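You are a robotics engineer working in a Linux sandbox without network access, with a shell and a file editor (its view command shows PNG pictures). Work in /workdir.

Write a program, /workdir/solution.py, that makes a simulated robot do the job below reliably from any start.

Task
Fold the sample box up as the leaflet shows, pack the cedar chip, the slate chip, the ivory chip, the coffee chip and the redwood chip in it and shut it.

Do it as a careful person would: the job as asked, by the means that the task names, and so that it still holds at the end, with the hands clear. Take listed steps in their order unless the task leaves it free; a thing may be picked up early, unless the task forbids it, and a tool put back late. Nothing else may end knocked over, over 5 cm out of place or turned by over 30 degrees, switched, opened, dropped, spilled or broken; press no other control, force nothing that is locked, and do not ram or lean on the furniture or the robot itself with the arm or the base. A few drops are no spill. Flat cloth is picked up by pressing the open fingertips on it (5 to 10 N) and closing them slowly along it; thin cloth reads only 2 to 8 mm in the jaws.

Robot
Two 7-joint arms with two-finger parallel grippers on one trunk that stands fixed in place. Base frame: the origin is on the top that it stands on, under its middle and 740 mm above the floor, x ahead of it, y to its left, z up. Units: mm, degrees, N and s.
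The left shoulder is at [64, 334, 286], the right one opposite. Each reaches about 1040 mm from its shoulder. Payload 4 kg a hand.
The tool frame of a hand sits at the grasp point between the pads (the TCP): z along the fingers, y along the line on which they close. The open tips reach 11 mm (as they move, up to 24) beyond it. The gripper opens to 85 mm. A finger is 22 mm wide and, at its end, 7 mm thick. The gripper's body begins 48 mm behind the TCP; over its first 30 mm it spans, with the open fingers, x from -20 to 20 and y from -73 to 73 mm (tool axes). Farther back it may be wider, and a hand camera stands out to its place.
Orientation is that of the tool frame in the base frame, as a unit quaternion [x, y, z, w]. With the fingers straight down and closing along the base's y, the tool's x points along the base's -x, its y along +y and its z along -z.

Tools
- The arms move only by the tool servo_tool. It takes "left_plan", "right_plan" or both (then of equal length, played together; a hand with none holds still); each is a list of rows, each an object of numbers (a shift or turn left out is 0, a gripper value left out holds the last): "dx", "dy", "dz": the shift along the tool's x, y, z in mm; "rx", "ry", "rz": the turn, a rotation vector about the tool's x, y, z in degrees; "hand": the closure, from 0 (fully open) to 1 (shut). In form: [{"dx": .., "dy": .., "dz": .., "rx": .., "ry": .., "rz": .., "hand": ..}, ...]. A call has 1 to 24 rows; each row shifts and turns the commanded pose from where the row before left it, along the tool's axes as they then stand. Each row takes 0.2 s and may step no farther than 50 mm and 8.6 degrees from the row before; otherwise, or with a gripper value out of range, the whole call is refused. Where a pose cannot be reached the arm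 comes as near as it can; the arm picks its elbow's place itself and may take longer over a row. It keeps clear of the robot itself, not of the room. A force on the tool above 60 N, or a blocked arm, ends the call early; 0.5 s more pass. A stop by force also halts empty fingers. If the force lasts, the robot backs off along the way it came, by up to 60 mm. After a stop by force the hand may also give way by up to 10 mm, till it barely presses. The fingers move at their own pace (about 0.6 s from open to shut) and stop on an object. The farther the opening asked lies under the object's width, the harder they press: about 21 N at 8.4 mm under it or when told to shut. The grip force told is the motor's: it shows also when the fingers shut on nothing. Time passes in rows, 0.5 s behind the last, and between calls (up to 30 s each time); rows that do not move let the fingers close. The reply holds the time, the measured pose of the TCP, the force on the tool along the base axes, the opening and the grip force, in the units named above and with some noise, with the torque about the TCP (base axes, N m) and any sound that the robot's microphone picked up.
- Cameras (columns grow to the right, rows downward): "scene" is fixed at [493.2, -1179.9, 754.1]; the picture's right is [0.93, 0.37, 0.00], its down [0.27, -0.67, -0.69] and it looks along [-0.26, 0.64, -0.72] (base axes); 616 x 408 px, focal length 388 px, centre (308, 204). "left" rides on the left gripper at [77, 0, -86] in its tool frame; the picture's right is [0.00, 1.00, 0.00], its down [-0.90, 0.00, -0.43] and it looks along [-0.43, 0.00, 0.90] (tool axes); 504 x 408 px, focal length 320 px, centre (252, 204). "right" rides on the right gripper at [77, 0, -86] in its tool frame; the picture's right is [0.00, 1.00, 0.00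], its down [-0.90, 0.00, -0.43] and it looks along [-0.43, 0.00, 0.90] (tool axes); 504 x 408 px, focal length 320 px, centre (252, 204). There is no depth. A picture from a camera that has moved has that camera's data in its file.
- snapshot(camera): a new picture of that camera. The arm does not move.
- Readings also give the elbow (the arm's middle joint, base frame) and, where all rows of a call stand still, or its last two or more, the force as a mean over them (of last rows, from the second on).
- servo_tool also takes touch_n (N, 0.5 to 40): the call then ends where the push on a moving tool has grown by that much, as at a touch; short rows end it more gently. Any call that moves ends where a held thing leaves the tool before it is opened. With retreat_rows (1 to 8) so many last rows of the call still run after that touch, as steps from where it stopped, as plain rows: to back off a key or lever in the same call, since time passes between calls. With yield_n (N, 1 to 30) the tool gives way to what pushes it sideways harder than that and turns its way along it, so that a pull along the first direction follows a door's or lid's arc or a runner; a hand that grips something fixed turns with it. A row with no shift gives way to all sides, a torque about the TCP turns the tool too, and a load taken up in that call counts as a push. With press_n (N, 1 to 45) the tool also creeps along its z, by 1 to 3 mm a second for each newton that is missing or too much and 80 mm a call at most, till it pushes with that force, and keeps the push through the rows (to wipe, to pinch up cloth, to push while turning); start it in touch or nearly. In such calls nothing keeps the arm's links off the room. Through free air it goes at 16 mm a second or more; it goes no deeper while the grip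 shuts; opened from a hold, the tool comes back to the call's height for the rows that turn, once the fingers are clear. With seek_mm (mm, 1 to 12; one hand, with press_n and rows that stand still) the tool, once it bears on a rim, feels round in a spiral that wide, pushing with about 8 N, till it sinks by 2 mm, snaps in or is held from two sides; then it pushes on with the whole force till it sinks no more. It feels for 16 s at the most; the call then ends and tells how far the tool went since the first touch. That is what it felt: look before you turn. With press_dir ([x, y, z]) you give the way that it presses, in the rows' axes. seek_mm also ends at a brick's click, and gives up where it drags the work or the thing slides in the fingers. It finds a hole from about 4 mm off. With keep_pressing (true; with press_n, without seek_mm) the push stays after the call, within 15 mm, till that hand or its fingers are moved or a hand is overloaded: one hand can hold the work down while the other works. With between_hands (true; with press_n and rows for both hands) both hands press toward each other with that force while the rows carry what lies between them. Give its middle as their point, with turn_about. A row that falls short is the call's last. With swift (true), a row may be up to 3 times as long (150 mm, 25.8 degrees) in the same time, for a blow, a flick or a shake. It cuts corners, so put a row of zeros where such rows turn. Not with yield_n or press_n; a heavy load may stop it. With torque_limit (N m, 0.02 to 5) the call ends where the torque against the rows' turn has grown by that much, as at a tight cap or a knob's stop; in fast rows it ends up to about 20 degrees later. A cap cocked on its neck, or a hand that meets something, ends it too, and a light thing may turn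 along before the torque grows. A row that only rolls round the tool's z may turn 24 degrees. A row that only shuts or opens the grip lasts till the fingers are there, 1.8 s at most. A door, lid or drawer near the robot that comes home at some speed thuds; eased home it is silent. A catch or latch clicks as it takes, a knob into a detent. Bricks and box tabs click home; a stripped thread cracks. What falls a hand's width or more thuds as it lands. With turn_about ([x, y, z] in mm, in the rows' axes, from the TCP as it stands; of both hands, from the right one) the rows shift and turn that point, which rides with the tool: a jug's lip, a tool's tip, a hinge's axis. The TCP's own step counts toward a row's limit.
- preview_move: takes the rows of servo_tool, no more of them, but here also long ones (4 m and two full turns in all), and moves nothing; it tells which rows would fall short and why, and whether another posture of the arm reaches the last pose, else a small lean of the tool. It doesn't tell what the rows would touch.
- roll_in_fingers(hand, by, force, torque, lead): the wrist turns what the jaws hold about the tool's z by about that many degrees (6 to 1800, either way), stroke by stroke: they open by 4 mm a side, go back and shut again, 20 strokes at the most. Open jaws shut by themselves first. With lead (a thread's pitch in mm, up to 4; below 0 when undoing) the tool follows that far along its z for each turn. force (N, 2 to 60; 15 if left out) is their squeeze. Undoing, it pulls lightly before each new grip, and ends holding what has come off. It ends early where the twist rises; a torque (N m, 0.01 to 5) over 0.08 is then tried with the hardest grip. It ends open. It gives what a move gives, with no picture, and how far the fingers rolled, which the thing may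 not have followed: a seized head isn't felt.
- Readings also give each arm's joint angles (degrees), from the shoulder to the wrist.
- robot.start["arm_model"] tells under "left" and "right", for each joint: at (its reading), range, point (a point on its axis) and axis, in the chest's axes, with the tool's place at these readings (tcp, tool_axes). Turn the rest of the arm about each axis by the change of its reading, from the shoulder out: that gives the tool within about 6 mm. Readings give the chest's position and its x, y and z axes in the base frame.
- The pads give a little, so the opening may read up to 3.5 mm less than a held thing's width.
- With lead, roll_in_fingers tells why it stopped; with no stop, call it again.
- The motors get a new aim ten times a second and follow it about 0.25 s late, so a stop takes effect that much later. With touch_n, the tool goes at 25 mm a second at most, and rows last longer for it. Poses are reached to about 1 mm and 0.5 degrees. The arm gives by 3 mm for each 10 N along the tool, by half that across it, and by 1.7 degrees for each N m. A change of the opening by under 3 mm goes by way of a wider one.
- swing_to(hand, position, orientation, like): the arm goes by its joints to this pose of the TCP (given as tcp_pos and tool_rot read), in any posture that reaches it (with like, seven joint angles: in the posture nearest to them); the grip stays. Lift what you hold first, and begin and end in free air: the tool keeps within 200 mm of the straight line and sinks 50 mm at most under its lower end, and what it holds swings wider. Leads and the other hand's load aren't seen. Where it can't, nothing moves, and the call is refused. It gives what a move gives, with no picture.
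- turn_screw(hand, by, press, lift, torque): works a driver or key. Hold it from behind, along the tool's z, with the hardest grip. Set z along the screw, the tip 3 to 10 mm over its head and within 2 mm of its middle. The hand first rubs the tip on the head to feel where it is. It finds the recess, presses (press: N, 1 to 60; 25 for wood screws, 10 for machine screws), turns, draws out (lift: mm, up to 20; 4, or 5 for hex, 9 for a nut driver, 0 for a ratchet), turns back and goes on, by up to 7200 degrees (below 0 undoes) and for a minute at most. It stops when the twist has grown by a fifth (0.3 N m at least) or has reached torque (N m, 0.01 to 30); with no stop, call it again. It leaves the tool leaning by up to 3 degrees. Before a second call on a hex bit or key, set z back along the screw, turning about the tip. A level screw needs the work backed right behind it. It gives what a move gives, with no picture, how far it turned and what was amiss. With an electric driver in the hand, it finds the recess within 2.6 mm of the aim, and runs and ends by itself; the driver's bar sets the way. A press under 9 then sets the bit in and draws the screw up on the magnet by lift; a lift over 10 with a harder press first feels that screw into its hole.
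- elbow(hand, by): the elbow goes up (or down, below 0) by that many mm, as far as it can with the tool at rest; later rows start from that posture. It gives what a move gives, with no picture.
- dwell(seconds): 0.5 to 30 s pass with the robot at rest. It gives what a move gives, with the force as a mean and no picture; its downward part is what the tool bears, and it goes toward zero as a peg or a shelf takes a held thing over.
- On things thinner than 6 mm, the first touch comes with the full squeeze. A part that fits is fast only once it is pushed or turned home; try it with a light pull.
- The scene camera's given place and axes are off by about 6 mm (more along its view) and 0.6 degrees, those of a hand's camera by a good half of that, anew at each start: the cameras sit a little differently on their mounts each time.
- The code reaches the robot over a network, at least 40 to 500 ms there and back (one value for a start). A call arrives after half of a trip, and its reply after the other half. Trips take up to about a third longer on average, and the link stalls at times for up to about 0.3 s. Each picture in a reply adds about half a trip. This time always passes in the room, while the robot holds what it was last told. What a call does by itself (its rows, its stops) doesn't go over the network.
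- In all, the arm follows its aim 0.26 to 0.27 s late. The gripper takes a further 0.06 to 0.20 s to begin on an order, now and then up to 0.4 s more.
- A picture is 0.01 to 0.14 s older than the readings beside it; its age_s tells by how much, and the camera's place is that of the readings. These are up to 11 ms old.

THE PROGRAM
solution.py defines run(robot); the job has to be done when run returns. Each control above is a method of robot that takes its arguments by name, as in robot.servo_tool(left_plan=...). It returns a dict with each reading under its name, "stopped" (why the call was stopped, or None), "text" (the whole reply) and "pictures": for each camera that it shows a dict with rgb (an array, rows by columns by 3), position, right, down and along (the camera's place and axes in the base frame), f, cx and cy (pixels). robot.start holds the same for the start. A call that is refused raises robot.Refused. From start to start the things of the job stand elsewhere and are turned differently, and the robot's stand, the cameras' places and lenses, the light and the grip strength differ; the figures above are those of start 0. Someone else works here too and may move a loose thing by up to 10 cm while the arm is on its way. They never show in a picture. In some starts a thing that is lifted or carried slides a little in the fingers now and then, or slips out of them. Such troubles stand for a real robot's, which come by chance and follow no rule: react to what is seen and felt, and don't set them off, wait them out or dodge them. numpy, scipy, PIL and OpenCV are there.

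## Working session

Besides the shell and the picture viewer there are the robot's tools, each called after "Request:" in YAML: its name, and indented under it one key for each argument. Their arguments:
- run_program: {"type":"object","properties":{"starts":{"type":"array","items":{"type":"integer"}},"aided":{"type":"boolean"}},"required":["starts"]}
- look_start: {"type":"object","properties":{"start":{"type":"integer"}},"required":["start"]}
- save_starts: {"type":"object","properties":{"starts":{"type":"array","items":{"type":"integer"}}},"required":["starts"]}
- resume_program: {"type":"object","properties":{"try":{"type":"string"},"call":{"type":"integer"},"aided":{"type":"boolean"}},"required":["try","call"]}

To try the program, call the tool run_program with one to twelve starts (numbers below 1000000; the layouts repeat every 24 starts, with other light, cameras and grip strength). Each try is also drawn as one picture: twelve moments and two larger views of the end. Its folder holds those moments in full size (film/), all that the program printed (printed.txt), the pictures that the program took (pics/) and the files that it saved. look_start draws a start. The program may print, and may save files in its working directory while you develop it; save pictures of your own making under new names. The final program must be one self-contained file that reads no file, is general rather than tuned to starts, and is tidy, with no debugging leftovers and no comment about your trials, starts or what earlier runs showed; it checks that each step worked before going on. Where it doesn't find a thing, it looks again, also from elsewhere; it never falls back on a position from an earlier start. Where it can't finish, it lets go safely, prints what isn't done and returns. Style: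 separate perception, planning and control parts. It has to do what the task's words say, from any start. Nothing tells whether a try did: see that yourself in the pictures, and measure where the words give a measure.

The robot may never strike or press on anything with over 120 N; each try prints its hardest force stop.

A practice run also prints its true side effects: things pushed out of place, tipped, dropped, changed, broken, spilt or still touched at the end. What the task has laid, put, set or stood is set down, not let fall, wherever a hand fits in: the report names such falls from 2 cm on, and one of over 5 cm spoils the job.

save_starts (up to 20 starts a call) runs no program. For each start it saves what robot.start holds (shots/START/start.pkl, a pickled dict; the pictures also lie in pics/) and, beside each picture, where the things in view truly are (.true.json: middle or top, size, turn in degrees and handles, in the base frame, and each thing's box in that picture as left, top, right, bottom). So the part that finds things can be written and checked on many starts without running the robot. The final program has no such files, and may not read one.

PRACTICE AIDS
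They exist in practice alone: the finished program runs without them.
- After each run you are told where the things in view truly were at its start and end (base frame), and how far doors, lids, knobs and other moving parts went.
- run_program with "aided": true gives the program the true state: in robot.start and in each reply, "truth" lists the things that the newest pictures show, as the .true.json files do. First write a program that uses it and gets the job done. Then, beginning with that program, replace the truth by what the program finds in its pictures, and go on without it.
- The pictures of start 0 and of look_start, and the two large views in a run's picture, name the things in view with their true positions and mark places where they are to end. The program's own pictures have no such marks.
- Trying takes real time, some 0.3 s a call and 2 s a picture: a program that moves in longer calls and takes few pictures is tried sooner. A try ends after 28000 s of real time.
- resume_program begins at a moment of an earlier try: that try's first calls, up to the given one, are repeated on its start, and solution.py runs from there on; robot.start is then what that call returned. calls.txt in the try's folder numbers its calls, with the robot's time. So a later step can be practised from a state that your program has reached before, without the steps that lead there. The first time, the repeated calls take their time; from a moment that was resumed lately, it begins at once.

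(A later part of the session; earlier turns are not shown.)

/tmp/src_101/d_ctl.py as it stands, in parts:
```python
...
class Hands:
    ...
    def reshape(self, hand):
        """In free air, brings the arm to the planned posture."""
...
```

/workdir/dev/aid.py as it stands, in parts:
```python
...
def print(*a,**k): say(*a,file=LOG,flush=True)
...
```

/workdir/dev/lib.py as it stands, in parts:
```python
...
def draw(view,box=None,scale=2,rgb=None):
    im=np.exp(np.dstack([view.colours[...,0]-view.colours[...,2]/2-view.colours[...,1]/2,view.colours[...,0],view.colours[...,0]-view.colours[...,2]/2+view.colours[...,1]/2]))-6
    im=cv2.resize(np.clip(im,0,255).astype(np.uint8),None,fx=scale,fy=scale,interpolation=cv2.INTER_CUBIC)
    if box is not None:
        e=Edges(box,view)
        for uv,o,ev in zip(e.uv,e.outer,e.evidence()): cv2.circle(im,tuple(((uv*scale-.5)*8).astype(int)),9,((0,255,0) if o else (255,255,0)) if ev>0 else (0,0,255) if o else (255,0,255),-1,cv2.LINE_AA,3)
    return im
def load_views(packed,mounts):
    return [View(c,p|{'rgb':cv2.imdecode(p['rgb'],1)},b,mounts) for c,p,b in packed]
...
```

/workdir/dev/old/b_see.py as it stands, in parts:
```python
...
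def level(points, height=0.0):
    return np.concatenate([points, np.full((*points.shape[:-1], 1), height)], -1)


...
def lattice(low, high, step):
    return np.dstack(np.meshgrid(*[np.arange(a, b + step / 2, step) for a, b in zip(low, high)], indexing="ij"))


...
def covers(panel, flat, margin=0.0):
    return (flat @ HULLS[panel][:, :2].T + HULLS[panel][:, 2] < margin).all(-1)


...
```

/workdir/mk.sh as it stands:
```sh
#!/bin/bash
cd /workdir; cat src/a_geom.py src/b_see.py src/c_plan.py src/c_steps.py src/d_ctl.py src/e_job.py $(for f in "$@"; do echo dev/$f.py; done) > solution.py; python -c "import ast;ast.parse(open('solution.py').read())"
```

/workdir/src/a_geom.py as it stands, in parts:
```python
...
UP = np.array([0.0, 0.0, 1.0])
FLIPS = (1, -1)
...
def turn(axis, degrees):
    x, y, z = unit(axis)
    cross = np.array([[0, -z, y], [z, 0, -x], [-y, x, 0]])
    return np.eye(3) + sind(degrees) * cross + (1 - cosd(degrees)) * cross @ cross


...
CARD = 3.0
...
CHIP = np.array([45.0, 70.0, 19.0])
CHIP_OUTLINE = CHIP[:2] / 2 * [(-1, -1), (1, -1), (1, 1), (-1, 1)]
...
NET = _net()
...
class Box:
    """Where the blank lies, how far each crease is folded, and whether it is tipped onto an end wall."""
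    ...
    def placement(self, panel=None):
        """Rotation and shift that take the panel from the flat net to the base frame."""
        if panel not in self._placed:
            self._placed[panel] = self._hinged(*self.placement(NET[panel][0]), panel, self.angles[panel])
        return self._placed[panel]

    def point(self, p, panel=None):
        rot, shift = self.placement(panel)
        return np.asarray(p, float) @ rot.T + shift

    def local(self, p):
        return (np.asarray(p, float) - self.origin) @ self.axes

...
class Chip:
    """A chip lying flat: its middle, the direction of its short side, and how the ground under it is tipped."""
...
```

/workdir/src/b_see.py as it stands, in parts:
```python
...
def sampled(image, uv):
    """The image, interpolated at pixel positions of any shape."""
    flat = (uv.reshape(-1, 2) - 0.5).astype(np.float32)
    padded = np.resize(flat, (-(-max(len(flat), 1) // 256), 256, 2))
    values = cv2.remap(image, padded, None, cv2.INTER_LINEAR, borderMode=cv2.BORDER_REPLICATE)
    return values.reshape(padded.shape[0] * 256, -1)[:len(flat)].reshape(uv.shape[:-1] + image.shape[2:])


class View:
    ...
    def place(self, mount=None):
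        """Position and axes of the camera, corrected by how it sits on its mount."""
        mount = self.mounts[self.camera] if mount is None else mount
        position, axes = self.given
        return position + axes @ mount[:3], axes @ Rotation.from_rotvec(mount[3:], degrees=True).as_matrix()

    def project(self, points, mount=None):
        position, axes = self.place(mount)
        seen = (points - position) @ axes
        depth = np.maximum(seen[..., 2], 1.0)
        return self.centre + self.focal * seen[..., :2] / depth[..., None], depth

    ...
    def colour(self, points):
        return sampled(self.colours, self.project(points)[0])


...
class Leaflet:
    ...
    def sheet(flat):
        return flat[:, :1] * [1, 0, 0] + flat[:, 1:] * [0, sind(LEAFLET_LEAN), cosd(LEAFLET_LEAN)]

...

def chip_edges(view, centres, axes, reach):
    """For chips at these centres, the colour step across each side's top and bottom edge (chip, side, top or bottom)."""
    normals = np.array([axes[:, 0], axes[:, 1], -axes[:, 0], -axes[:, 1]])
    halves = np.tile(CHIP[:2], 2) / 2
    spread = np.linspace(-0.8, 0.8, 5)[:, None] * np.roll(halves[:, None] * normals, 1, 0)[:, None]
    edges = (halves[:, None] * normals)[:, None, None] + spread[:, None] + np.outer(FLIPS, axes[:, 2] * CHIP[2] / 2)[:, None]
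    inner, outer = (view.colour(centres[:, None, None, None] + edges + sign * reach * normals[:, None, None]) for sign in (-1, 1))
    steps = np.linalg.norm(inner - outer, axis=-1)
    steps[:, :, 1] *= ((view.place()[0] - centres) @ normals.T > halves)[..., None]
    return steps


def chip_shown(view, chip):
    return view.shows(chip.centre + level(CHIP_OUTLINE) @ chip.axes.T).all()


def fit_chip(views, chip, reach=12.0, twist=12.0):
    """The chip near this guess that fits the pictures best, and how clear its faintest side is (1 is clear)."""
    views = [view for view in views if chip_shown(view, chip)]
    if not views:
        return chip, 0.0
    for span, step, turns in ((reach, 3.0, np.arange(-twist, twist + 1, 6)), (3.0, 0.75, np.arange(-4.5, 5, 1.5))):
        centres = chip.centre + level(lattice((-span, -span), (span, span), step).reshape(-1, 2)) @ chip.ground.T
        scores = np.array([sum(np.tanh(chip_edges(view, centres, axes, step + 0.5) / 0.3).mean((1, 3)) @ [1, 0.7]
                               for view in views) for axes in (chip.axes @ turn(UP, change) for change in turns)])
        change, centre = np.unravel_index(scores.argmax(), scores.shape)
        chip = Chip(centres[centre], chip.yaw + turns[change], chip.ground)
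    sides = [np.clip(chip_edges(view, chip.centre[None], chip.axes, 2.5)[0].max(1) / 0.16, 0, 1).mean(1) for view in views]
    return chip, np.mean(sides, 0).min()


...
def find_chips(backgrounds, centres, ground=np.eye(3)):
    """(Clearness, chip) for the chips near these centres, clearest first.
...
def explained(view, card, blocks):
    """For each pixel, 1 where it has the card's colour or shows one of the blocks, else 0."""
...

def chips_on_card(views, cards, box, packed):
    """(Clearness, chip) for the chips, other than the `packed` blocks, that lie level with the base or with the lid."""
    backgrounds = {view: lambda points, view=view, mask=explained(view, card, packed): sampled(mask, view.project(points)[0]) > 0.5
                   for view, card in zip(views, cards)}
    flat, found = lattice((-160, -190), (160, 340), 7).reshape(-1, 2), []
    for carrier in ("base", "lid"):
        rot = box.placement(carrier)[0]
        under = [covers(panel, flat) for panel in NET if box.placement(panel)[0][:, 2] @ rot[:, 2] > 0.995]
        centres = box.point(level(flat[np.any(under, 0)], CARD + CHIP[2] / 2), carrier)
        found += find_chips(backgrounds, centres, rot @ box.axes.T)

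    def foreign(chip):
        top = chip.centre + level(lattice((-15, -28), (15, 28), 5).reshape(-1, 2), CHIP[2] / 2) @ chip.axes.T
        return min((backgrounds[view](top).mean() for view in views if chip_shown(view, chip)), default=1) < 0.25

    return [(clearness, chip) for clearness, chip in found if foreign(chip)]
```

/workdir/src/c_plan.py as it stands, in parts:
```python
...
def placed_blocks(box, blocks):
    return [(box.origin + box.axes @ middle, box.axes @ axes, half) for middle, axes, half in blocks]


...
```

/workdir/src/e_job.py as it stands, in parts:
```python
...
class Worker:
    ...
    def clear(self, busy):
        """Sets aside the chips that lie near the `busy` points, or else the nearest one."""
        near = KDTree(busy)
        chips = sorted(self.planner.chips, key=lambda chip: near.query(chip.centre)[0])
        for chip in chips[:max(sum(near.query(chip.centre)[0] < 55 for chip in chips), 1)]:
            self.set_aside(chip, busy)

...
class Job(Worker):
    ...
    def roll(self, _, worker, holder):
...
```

View /workdir/runs/102_start17/film.png

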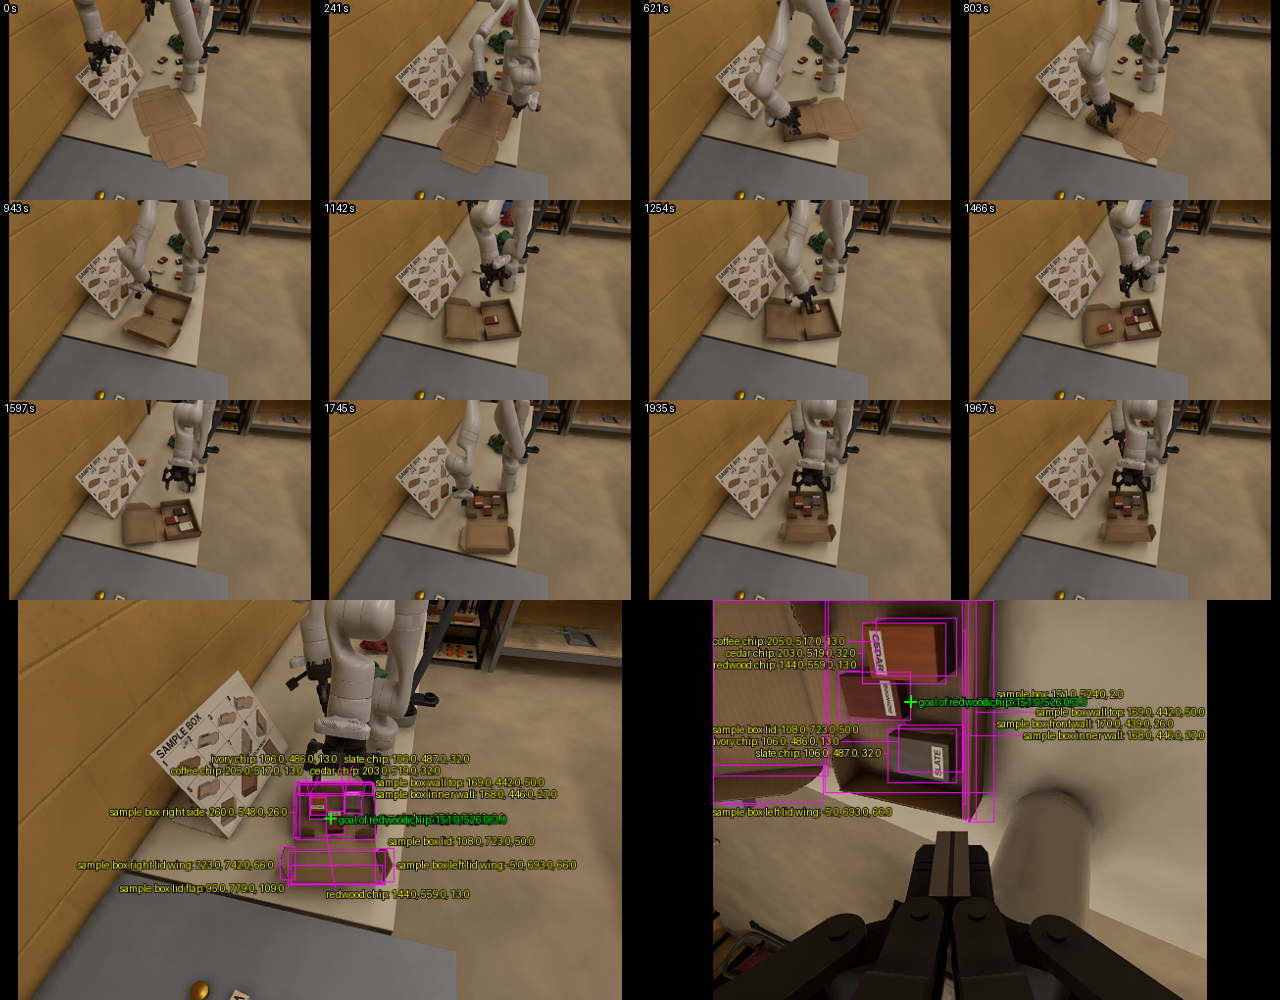

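```bash
cd /workdir && cp -r src /tmp/src_102 && sed -n 335,384p src/c_plan.py; grep -n "CHIP_GAP\|HOVER\|CHIP_GRIPS\|SLOTS" src/*.py | head -20; grep -n "def margin" -A16 src/c_plan.py; grep -n "def hand_margin" -A12 src/c_plan.py; sed -n 162,180p src/c_steps.py; ls runs/102_start{0,5,9,11,14,7,3,17}/seek*
```

```text
        return np.min([self.arm_margin(hand, poses, [chip.block for chip in self.chips], body),
                       hand_margin(centres, plates, touching), block_gap(centres[..., LINKS, :], radii[LINKS], plates) - 10], axis=0)

    # ---- free moves ------------------------------------------------------------------

    def route(self, hand, start, goal, plates, body, load=0.0):
        """Poses along a free path between two poses in free air, for a hand whose load, of some radius, stays over the table."""
        arm, width, scale = self.arms[hand], max(start[2], goal[2]), np.array([7, 1, 1, 5, 5, 4])
        ends = np.array([arm.encode(start), arm.encode(goal)])

        def margin(q):
            p, rot = arm.decode(q)
            margins = [self.margin(hand, (p, rot, width), plates, body), self.room.gap(p) - load, block_gap(p[:, None], load, plates)]
            return np.min(margins + ([self.room.table.depth(p) - load] if load else []), axis=0)

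        def line(u, v):
            return np.linspace(u, v, int(np.linalg.norm((v - u) * scale) / 25) + 2)[1:]

        def along(stops):
            return np.concatenate([line(u, v) for u, v in itertools.pairwise(stops)])

        def detours():
            yield ends
            for height in (150, 220, 300, 380):
                yield [ends[0], *np.where(np.arange(6) == 2, np.maximum(ends, height), ends), ends[1]]
            share, spread = np.clip(self.rng.uniform(-0.5, 1.5, (3000, 1)), 0, 1), self.rng.uniform(0.1, 1, (3000, 1))
            nodes = ends[0] + share * (ends[1] - ends[0]) + self.rng.normal(size=(3000, 6)) * spread * [30, 130, 130, 20, 20, 40]
            nodes[:, 2] = ends[:, 2].min() + abs(nodes[:, 2] - ends[:, 2].min())
            nodes = np.concatenate([ends, nodes[margin(nodes) >= need + 4]])
            lengths, neighbours = KDTree(nodes * scale).query(nodes * scale, min(25, len(nodes)))
            graph = np.zeros((len(nodes), len(nodes)), np.float32)
            np.put_along_axis(graph, neighbours, lengths + 60, 1)
            graph = sparse.csr_matrix(np.maximum(graph, graph.T))
            for _ in range(150):
                previous, chain = dijkstra(graph, indices=1, return_predecessors=True)[1], [0]
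                while previous[chain[-1]] >= 0:
                    chain.append(previous[chain[-1]])
                if chain[-1] != 1:
                    return
                yield nodes[chain]
                for u, v in itertools.pairwise(chain):
                    if margin(line(nodes[u], nodes[v])).min() < need:
                        graph[u, v] = graph[v, u] = np.inf

        need = min(0.0, margin(ends).min() - 3)
        for q in map(along, detours()):
            if margin(q).min() >= need:
                return [(*pose, goal[2]) for pose in zip(*arm.decode(q))][:-1] + [goal]
        raise Trouble(f"no free path for the {hand} hand")

src/c_plan.py:420:        variants, ways = list(itertools.product(CHIP_GRIPS, (0, 180))), {}
src/c_plan.py:423:                                          plates, touching=True) for height in (5, 45, HOVER)], axis=0)
src/c_steps.py:6:SLOTS = [(0, 38), *((sign * x, y) for x in (53, 61, 69) for y in (-18, -30, 20) for sign in (-1, 1)), (0, -25)]
src/c_steps.py:7:CHIP_GRIPS = [(pitch, offset, lengthwise) for pitch in range(-40, 41, 10)
src/c_steps.py:9:HOVER, CHIP_GAP = 95.0, 21.0
src/c_steps.py:279:def chip_pose(chip, grip, turned, height, gap=CHIP_GAP):
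src/c_steps.py:288:    return [chip_pose(chip, grip, turned, height) for height in (HOVER, 25, 5)]
src/c_steps.py:296:    places = [np.array([*slot, CARD + CHIP[2] / 2]) for slot in SLOTS]
src/c_steps.py:317:    work.errand = np.array([hand_spheres(*stack([chip_pose(chip, grip, picks[grip][1], height) for height in (14, HOVER)]))
332:    def margin(self, hand, poses, plates, body=None, touching=False):
333-        """As arm_margin, with the chips as blocks and the table and the card's plates besides."""
334-        centres, radii = self.arms[hand].spheres(*poses)
335-        return np.min([self.arm_margin(hand, poses, [chip.block for chip in self.chips], body),
336-                       hand_margin(centres, plates, touching), block_gap(centres[..., LINKS, :], radii[LINKS], plates) - 10], axis=0)
337-
338-    # ---- free moves ------------------------------------------------------------------
339-
340-    def route(self, hand, start, goal, plates, body, load=0.0):
341-        """Poses along a free path between two poses in free air, for a hand whose load, of some radius, stays over the table."""
342-        arm, width, scale = self.arms[hand], max(start[2], goal[2]), np.array([7, 1, 1, 5, 5, 4])
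343-        ends = np.array([arm.encode(start), arm.encode(goal)])
344-
345:        def margin(q):
346-            p, rot = arm.decode(q)
347-            margins = [self.margin(hand, (p, rot, width), plates, body), self.room.gap(p) - load, block_gap(p[:, None], load, plates)]
348-            return np.min(margins + ([self.room.table.depth(p) - load] if load else []), axis=0)
349-
350-        def line(u, v):
351-            return np.linspace(u, v, int(np.linalg.norm((v - u) * scale) / 25) + 2)[1:]
352-
353-        def along(stops):
354-            return np.concatenate([line(u, v) for u, v in itertools.pairwise(stops)])
355-
356-        def detours():
357-            yield ends
358-            for height in (150, 220, 300, 380):
359-                yield [ends[0], *np.where(np.arange(6) == 2, np.maximum(ends, height), ends), ends[1]]
360-            share, spread = np.clip(self.rng.uniform(-0.5, 1.5, (3000, 1)), 0, 1), self.rng.uniform(0.1, 1, (3000, 1))
361-            nodes = ends[0] + share * (ends[1] - ends[0]) + self.rng.normal(size=(3000, 6)) * spread * [30, 130, 130, 20, 20, 40]
80:def hand_margin(centres, plates, touching):
81-    """Clearance of a hand from the table and the card; with `touching` the fingertips are left out."""
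82-    part = slice(FINGERTIPS * touching, len(HAND_RADII))
83-    centres, radii = centres[..., part, :], HAND_RADII[part]
84-    return 3 * np.minimum((centres[..., 2] - radii).min(-1) - 5, block_gap(centres, radii, plates) - 10 * (not touching))
85-
86-
87-def key_poses(poses, count):
88-    """Indices of the path's ends and of those of its poses that differ most."""
89-    shapes = hand_spheres(*stack(poses))
90-    apart, picks = np.linalg.norm(shapes[:, None] - shapes, axis=-1).max(-1), {0, len(poses) - 1}
91-    while len(picks) < min(count, len(poses)):
92-        picks.add(int(np.where(np.isin(range(len(poses)), list(picks)), -1, apart[list(picks)].min(0)).argmax()))
def tilting(shape, wall):
    """A hand grips a side and rocks the box onto an end wall, which creases that wall alone.

    The fingers stand close to the ear, which stops the side from pivoting far in a weak grip.
    """
    end = np.sign(NET[wall][1][1])

    def path(box, sign, pitch, flip):
        side, grip = SIDES[int(sign > 0)], (end * 66, pitch, flip, 10 + 11 * abs(sind(pitch)))
        rocking = [lifted(side_grip(box.folded({wall: a}, wall), side, *grip), -np.interp(a, [25, 45], [0, 3]))
                   for a in np.linspace(0, TILT, 7)[1:]]
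        return *closing_on_side(box, side, *grip), rocking

    states = [shape.folded({wall: a}, wall) for a in (TILT / 3, 2 * TILT / 3, TILT)]
    work = Part(shape, path, itertools.product(FLIPS, end * np.array([0, 10, 20]), FLIPS),
                lambda sign, pitch, flip: abs(pitch - 8 * end))
    work.plates = [plate for state in states for plate in state.plates()]
    return Step([work], states, [(x, end * y) for x in (-85, 85) for y in (END_Y, 180)])

runs/102_start0/seek568.pkl
runs/102_start0/seek615.pkl
runs/102_start0/seek666.pkl
runs/102_start0/seek682.pkl
runs/102_start0/seek727.pkl
runs/102_start0/seek751.pkl
runs/102_start0/seek774.pkl
runs/102_start0/seek799.pkl
runs/102_start0/seek823.pkl
runs/102_start0/seek844.pkl
runs/102_start0/seek865.pkl
runs/102_start0/seek891.pkl
runs/102_start0/seek911.pkl
runs/102_start11/seek581.pkl
runs/102_start11/seek644.pkl
runs/102_start11/seek666.pkl
runs/102_start11/seek728.pkl
runs/102_start11/seek750.pkl
runs/102_start11/seek773.pkl
runs/102_start11/seek800.pkl
runs/102_start11/seek823.pkl
runs/102_start11/seek850.pkl
runs/102_start11/seek879.pkl
runs/102_start11/seek905.pkl
runs/102_start11/seek929.pkl
runs/102_start11/seek953.pkl
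runs/102_start14/seek1081.pkl
runs/102_start14/seek1149.pkl
runs/102_start14/seek1219.pkl
runs/102_start14/seek1276.pkl
runs/102_start14/seek1369.pkl
runs/102_start14/seek1450.pkl
runs/102_start14/seek1513.pkl
runs/102_start14/seek1549.pkl
runs/102_start14/seek1594.pkl
runs/102_start14/seek1667.pkl
runs/102_start14/seek1720.pkl
runs/102_start14/seek1767.pkl
runs/102_start14/seek1822.pkl
runs/102_start14/seek563.pkl
runs/102_start14/seek645.pkl
runs/102_start14/seek747.pkl
runs/102_start14/seek801.pkl
runs/102_start14/seek874.pkl
runs/102_start14/seek949.pkl
runs/102_start14/seek994.pkl
runs/102_start17/seek495.pkl
runs/102_start17/seek581.pkl
runs/102_start17/seek638.pkl
runs/102_start17/seek685.pkl
runs/102_start3/seek1003.pkl
runs/102_start3/seek1066.pkl
runs/102_start3/seek1135.pkl
runs/102_start3/seek1206.pkl
runs/102_start3/seek1272.pkl
runs/102_start3/seek1337.pkl
runs/102_start3/seek1407.pkl
runs/102_start3/seek1485.pkl
runs/102_start3/seek1558.pkl
runs/102_start3/seek1618.pkl
runs/102_start3/seek1693.pkl
runs/102_start3/seek1773.pkl
runs/102_start3/seek1843.pkl
runs/102_start3/seek1904.pkl
runs/102_start3/seek1976.pkl
runs/102_start3/seek2049.pkl
runs/102_start3/seek2115.pkl
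runs/102_start3/seek2168.pkl
runs/102_start3/seek498.pkl
runs/102_start3/seek657.pkl
runs/102_start3/seek733.pkl
runs/102_start3/seek818.pkl
runs/102_start3/seek879.pkl
runs/102_start5/seek490.pkl
runs/102_start5/seek569.pkl
runs/102_start5/seek764.pkl
runs/102_start5/seek838.pkl
runs/102_start7/seek497.pkl
runs/102_start7/seek563.pkl
runs/102_start7/seek582.pkl
runs/102_start7/seek625.pkl
runs/102_start7/seek713.pkl
runs/102_start9/seek138.pkl
runs/102_start9/seek607.pkl
runs/102_start9/seek658.pkl
runs/102_start9/seek685.pkl
runs/102_start9/seek772.pkl
runs/102_start9/seek837.pkl
runs/102_start9/seek874.pkl
runs/102_start9/seek93.pkl
```

```bash
cd /workdir && python - <<'E'
s=open('src/b_see.py').read()
a=s.index("def chip_edges("); b=s.index("def chip_shown(")
s=s[:a]+'''def chip_edges(view, centres, axes, reach):
    """For chips at these centres, the colour step across each side's top and bottom edge (chip, side, top or bottom)."""
    normals, halves, axes = level(np.array([(1, 0), (0, 1), (-1, 0), (0, -1)])), np.tile(CHIP[:2], 2) / 2, axes.reshape(-1, 3, 3)
    spread = np.linspace(-0.8, 0.8, 5)[:, None] * np.roll(halves[:, None] * normals, 1, 0)[:, None]
    edges = (halves[:, None] * normals)[:, None, None] + spread[:, None] + np.outer(FLIPS, UP * CHIP[2] / 2)[:, None]
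    inner, outer = (centres[:, None] + (edges + sign * reach * normals[:, None, None]).reshape(-1, 3) @ axes.transpose(0, 2, 1)
                    for sign in (-1, 1))
    steps = np.linalg.norm(view.colour(inner) - view.colour(outer), axis=-1).reshape(-1, *edges.shape[:3])
    steps[:, :, 1] *= ((view.place()[0] - centres)[:, None] @ axes @ normals.T > halves)[:, 0, :, None]
    return steps


def chip_fit(views, centres, axes, reach):
    """How well chips in these poses fit the pictures."""
    return sum(np.tanh(chip_edges(view, centres, axes, reach) / 0.3).mean((1, 3)) @ [1, 0.7] for view in views)


def chip_clearness(views, chip):
    """How clear the chip's faintest side is in the pictures; 1 is clear."""
    sides = [np.clip(chip_edges(view, chip.centre[None], chip.axes, 2.5)[0].max(1) / 0.16, 0, 1).mean(1) for view in views]
    return np.mean(sides, 0).min()


'''+s[b:]
s=s.replace('''        scores = np.array([sum(np.tanh(chip_edges(view, centres, axes, step + 0.5) / 0.3).mean((1, 3)) @ [1, 0.7]
                               for view in views) for axes in (chip.axes @ turn(UP, change) for change in turns)])
''','''        scores = np.array([chip_fit(views, centres, chip.axes @ turn(UP, change), step + 0.5) for change in turns])
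''')
s=s.replace('''    sides = [np.clip(chip_edges(view, chip.centre[None], chip.axes, 2.5)[0].max(1) / 0.16, 0, 1).mean(1) for view in views]
    return chip, np.mean(sides, 0).min()
''','''    return chip, chip_clearness(views, chip)


def fit_leaning(views, chip):
    """The chip near this guess, at any height and lean, that fits pictures from several sides best."""
    rng = np.random.default_rng(0)
    states = np.r_[chip.centre, 0, 0, chip.yaw] + rng.normal(size=(900, 6)) * [6, 6, 8, 12, 12, 6]
    for reach in np.geomspace(4, 1.2, 12):
        grounds = Rotation.from_rotvec(level(states[:, 3:5]), degrees=True).as_matrix() @ chip.ground
        axes = grounds @ Rotation.from_rotvec(states[:, 5:] * UP, degrees=True).as_matrix()
        best = np.argsort(-chip_fit(views, states[:, :3], axes, reach))[:25]
        fit = Chip(states[best[0], :3], states[best[0], 5], grounds[best[0]])
        states = np.tile(states[best], (16, 1)) + rng.normal(size=(400, 6)) * (0.5 * states[best].std(0) + 0.15 * reach)
    return fit
''')
a=s.index("def chips_on_card(")
s=s[:a]+'''def chips_on_card(views, cards, box, packed):
    """(Clearness, chip) for the chips, other than the `packed` blocks, that lie in the box or on its lid."""
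    def backgrounds(blocks):
        return {view: lambda points, view=view, mask=explained(view, card, blocks): sampled(mask, view.project(points)[0]) > 0.5
                for view, card in zip(views, cards)}

    flat, guesses, found, bare = lattice((-160, -190), (160, 340), 7).reshape(-1, 2), [], [], backgrounds([])
    for carrier, layers in (("base", 0.5), ("base", 1.5), ("lid", 0.5)):
        rot = box.placement(carrier)[0]
        under = [covers(panel, flat) for panel in NET if box.placement(panel)[0][:, 2] @ rot[:, 2] > 0.995]
        centres = box.point(level(flat[np.any(under, 0)], CARD + layers * CHIP[2]), carrier)
        guesses += [chip for _, chip in find_chips(backgrounds(packed), centres, rot @ box.axes.T)[:6]]
    for guess in guesses:
        if len(showing := [view for view in views if chip_shown(view, guess)]) > 1:
            chip = fit_leaning(showing, guess)
            top = chip.centre + level(lattice((-15, -28), (15, 28), 5).reshape(-1, 2), CHIP[2] / 2) @ chip.axes.T
            if max(bare[view](top).mean() for view in showing) < 0.5:
                found.append((chip_clearness(showing, chip), chip, chip_fit(showing,chip.centre[None],chip.axes,1.5)[0]/len(showing),[bare[view](top).mean() for view in showing]))
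    return found
'''
open('src/b_see.py','w').write(s)
E
cat > /tmp/c1.py <<'E'
import os; os.environ['OPENBLAS_NUM_THREADS']='1'
exec(open('/workdir/dev/lib.py').read())
def load(k,ns):
    V=[]
    for n in ns:
        S=pickle.load(open(f'/workdir/runs/102_start{k}/seek{n}.pkl','rb')); V+=load_views(S['views'][:3],S['mounts'])
    return S,V[:3]
def drawc(im,v,c,col):
    for z in (1,-1): cv2.polylines(im,[(v.project(c.centre+level(CHIP_OUTLINE,z*CHIP[2]/2)@c.axes.T)[0]*8).astype(np.int32)],True,col,1,cv2.LINE_AA,3)
if __name__=='__main__':
  ims=[]
  for k,ns in ((5,[764]),(9,[772]),(11,[728]),(14,[747]),(0,[727,751,774]),(3,[951+52]),(14,[563])):
    S,V=load(k,ns); box=Box(*S['box']); P=[Chip(*c) for c in S['packed']]; t=time.time()
    F=chips_on_card(V,[S['cards'][v.camera] for v in V],box,placed_blocks(box,[c.block for c in P]))
    T={n[:3]:x for n,x in S['T'].items() if 'chip' in n and np.linalg.norm(box.local(x['centre']))<200}
    print('==',k,ns,len(V),'%.1fs'%(time.time()-t),{n:(box.local(x['centre']).round().tolist(),x['tilt']) for n,x in T.items()},[c.centre for c in P])
    row=[draw(v,scale=1) for v in V]
    for cl,c,fit,bare in sorted(F,key=lambda e:-e[2]):
        e=min((round(np.linalg.norm(c.centre-x['centre'])),n) for n,x in T.items())
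        print('   %.2f fit %.2f'%(cl,fit),box.local(c.centre),'tilt %.0f'%np.degrees(np.arccos(c.axes[2,2])),e,np.round(bare,2).tolist())
        for im,v in zip(row,V): drawc(im,v,c,(0,255,0) if e[0]<6 else (0,0,255))
    ims+=row
  sheet(ims[:12],3)
E
timeout 500 python /tmp/c1.py
```

```text
== 5 [764] 3 2.0s {'ced': ([-53.0, -19.0, 13.0], 0), 'sla': ([1.0, 44.0, 13.0], 0), 'ivo': ([52.0, -19.0, 32.0], 0), 'cof': ([52.0, -17.0, 13.0], 0), 'red': ([-51.0, -31.0, 32.0], 0)} [array([ 1.3, 44.8, 12.5]), array([-53.7, -18.4,  12.5]), array([ 52.3, -16.7,  12.5]), array([ 52.3, -18.4,  31.5])]
   1.00 fit 1.32 [ 51.5 -18.2  32.5] tilt 2 (1, 'ivo') [0.0, 0.0, 0.0]
   1.00 fit 1.32 [ 51.7 -18.1  32.1] tilt 1 (0, 'ivo') [0.0, 0.0, 0.0]
   1.00 fit 1.20 [-50.4 -31.2  32.6] tilt 4 (1, 'red') [0.0, 0.0]
   1.00 fit 1.19 [-50.6 -31.1  30.8] tilt 5 (1, 'red') [0.0, 0.0]
   1.00 fit 0.99 [ 0.7 42.8  6.6] tilt 12 (7, 'sla') [0.0, 0.0, 0.0]
   1.00 fit 0.98 [ 0.6 42.9  7. ] tilt 11 (6, 'sla') [0.0, 0.0, 0.0]
== 9 [772] 3 1.7s {'ced': ([-2.0, 39.0, 13.0], 0), 'sla': ([-6.0, 68.0, 32.0], 180), 'ivo': ([-52.0, -18.0, 13.0], 0), 'red': ([54.0, -18.0, 13.0], 0)} [array([-0.9, 38.6, 12.5]), array([-51.7, -17. ,  12.5]), array([ 54.3, -17. ,  12.5])]
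   1.00 fit 1.22 [-51.6 -18.1  15.5] tilt 4 (3, 'ivo') [0.0, 0.0]
   1.00 fit 1.21 [-51.8 -17.7  15.1] tilt 4 (2, 'ivo') [0.0, 0.0]
   1.00 fit 1.17 [ 54.1 -16.8  17.8] tilt 9 (5, 'red') [0.0, 0.0]
   1.00 fit 1.15 [ 54.1 -18.1  12. ] tilt 10 (1, 'red') [0.0, 0.0]
   0.98 fit 1.02 [-7.7 67.4 33.4] tilt 14 (2, 'sla') [0.0, 0.0]
   0.72 fit 0.71 [ 0.2 16.9  8.4] tilt 41 (23, 'ced') [0.27, 0.14]
   0.55 fit 0.57 [-4.9 66.7 23.1] tilt 8 (9, 'sla') [0.08, 0.08]
== 11 [728] 3 1.6s {'ced': ([-0.0, 39.0, 13.0], 0), 'sla': ([54.0, -10.0, 32.0], 0), 'ivo': ([66.0, -12.0, 13.0], 0), 'cof': ([-51.0, -17.0, 13.0], 0), 'red': ([-64.0, 45.0, 23.0], 18)} [array([-1. , 39.1, 12.5]), array([-54. , -16.9,  12.5]), array([ 66.2, -11.1,  12.5]), array([53.7, -9.8, 31.5])]
   1.00 fit 1.26 [-1.2 39.8 12.5] tilt 7 (1, 'ced') [0.0, 0.0]
   1.00 fit 1.26 [-1.4 39.6 13.1] tilt 7 (1, 'ced') [0.0, 0.0]
   1.00 fit 1.15 [54.9 -9.5 30.7] tilt 5 (2, 'sla') [0.0, 0.0]
   0.99 fit 1.05 [54.8 -9.7 31. ] tilt 6 (1, 'sla') [0.0, 0.0, 0.0]
   0.76 fit 0.91 [-77.3  54.7  21.2] tilt 9 (17, 'red') [0.33, 0.25, 0.33]
   0.77 fit 0.89 [-58.6  49.    3.4] tilt 18 (21, 'red') [0.25, 0.01, 0.25]
== 14 [747] 3 1.6s {'ced': ([-52.0, -22.0, 13.0], 0), 'ivo': ([-1.0, 36.0, 13.0], 0), 'cof': ([129.0, 95.0, 30.0], 75)} [array([-0.9, 35.8, 12.5])]
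   1.00 fit 1.24 [-52.7 -22.5  13.9] tilt 5 (1, 'ced') [0.0, 0.0, 0.0]
   1.00 fit 1.20 [-1.6 34.9 13.3] tilt 3 (1, 'ivo') [0.0, 0.0, 0.0]
   1.00 fit 1.20 [-1.5 34.9 13.3] tilt 4 (1, 'ivo') [0.0, 0.0, 0.0]
== 0 [727, 751, 774] 3 2.0s {'ced': ([55.0, -21.0, 13.0], 0), 'sla': ([1.0, 41.0, 13.0], 0), 'ivo': ([52.0, -20.0, 32.0], 0), 'cof': ([-52.0, -20.0, 13.0], 0), 'red': ([37.0, 70.0, 25.0], 28)} [array([ 2. , 37.2, 12.5]), array([-54.5, -20.3,  12.5]), array([ 55.3, -19.5,  12.5]), array([ 53.1, -17.8,  31.5])]
   1.00 fit 1.16 [-54.4 -17.3   7.9] tilt 9 (6, 'cof') [0.23, 0.2]
   0.87 fit 1.15 [35.4 70.  25.6] tilt 8 (1, 'red') [0.0, 0.0, 0.0]
   0.87 fit 1.14 [35.2 70.2 24.6] tilt 6 (1, 'red') [0.0, 0.0, 0.0]
   0.99 fit 1.14 [-50.  -19.8  19.2] tilt 17 (7, 'cof') [0.2, 0.11]
   0.83 fit 1.12 [36.2 70.6 23.6] tilt 28 (1, 'red') [0.0, 0.0, 0.0]
   0.70 fit 1.11 [ 50.8 -18.7  30.9] tilt 14 (2, 'ivo') [0.0, 0.0, 0.0]
   0.69 fit 1.11 [ 50.7 -19.   30.9] tilt 12 (2, 'ivo') [0.0, 0.0, 0.0]
   0.98 fit 0.95 [-0.1 38.2  5.6] tilt 15 (8, 'sla') [0.0, 0.0, 0.0]
   1.00 fit 0.94 [-0.3 38.9  1.9] tilt 14 (11, 'sla') [0.0, 0.0, 0.0]
== 3 [1003] 3 1.7s {'ced': ([-1.0, 40.0, 13.0], 0), 'sla': ([-53.0, -17.0, 13.0], 0), 'ivo': ([52.0, -16.0, 32.0], 0), 'red': ([55.0, -15.0, 13.0], 0)} [array([-0.2, 39.5, 12.5]), array([-52.4, -16.4,  12.5]), array([ 55. , -15.5,  12.5]), array([ 51.6, -16.4,  31.5])]
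   0.97 fit 1.29 [ 51.7 -15.2  30.5] tilt 2 (2, 'ivo') [0.0, 0.0]
   1.00 fit 1.25 [-0.5 40.2 12.7] tilt 4 (1, 'ced') [0.0, 0.0]
   1.00 fit 1.25 [-0.9 40.6 13.2] tilt 4 (1, 'ced') [0.0, 0.0]
== 14 [563] 3 0.9s {'cof': ([120.0, 97.0, 32.0], 75)} []
   0.56 fit 0.75 [107.4  88.8   9.7] tilt 18 (27, 'cof') [0.48, 0.48]
   0.40 fit 0.75 [113.7  91.2  11. ] tilt 10 (23, 'cof') [0.48, 0.44]
   0.45 fit 0.69 [ 48. -83.  85.] tilt 8 (201, 'cof') [0.13, 0.43]
   0.65 fit 0.66 [115.4  90.4  17.3] tilt 6 (17, 'cof') [0.4, 0.46, 0.32]
   0.35 fit 0.66 [ 26.2 -98.6  -1.2] tilt 18 (219, 'cof') [0.27, 0.26]
   0.15 fit 0.44 [124.6   1.2  31.5] tilt 10 (96, 'cof') [0.17, 0.31]
```

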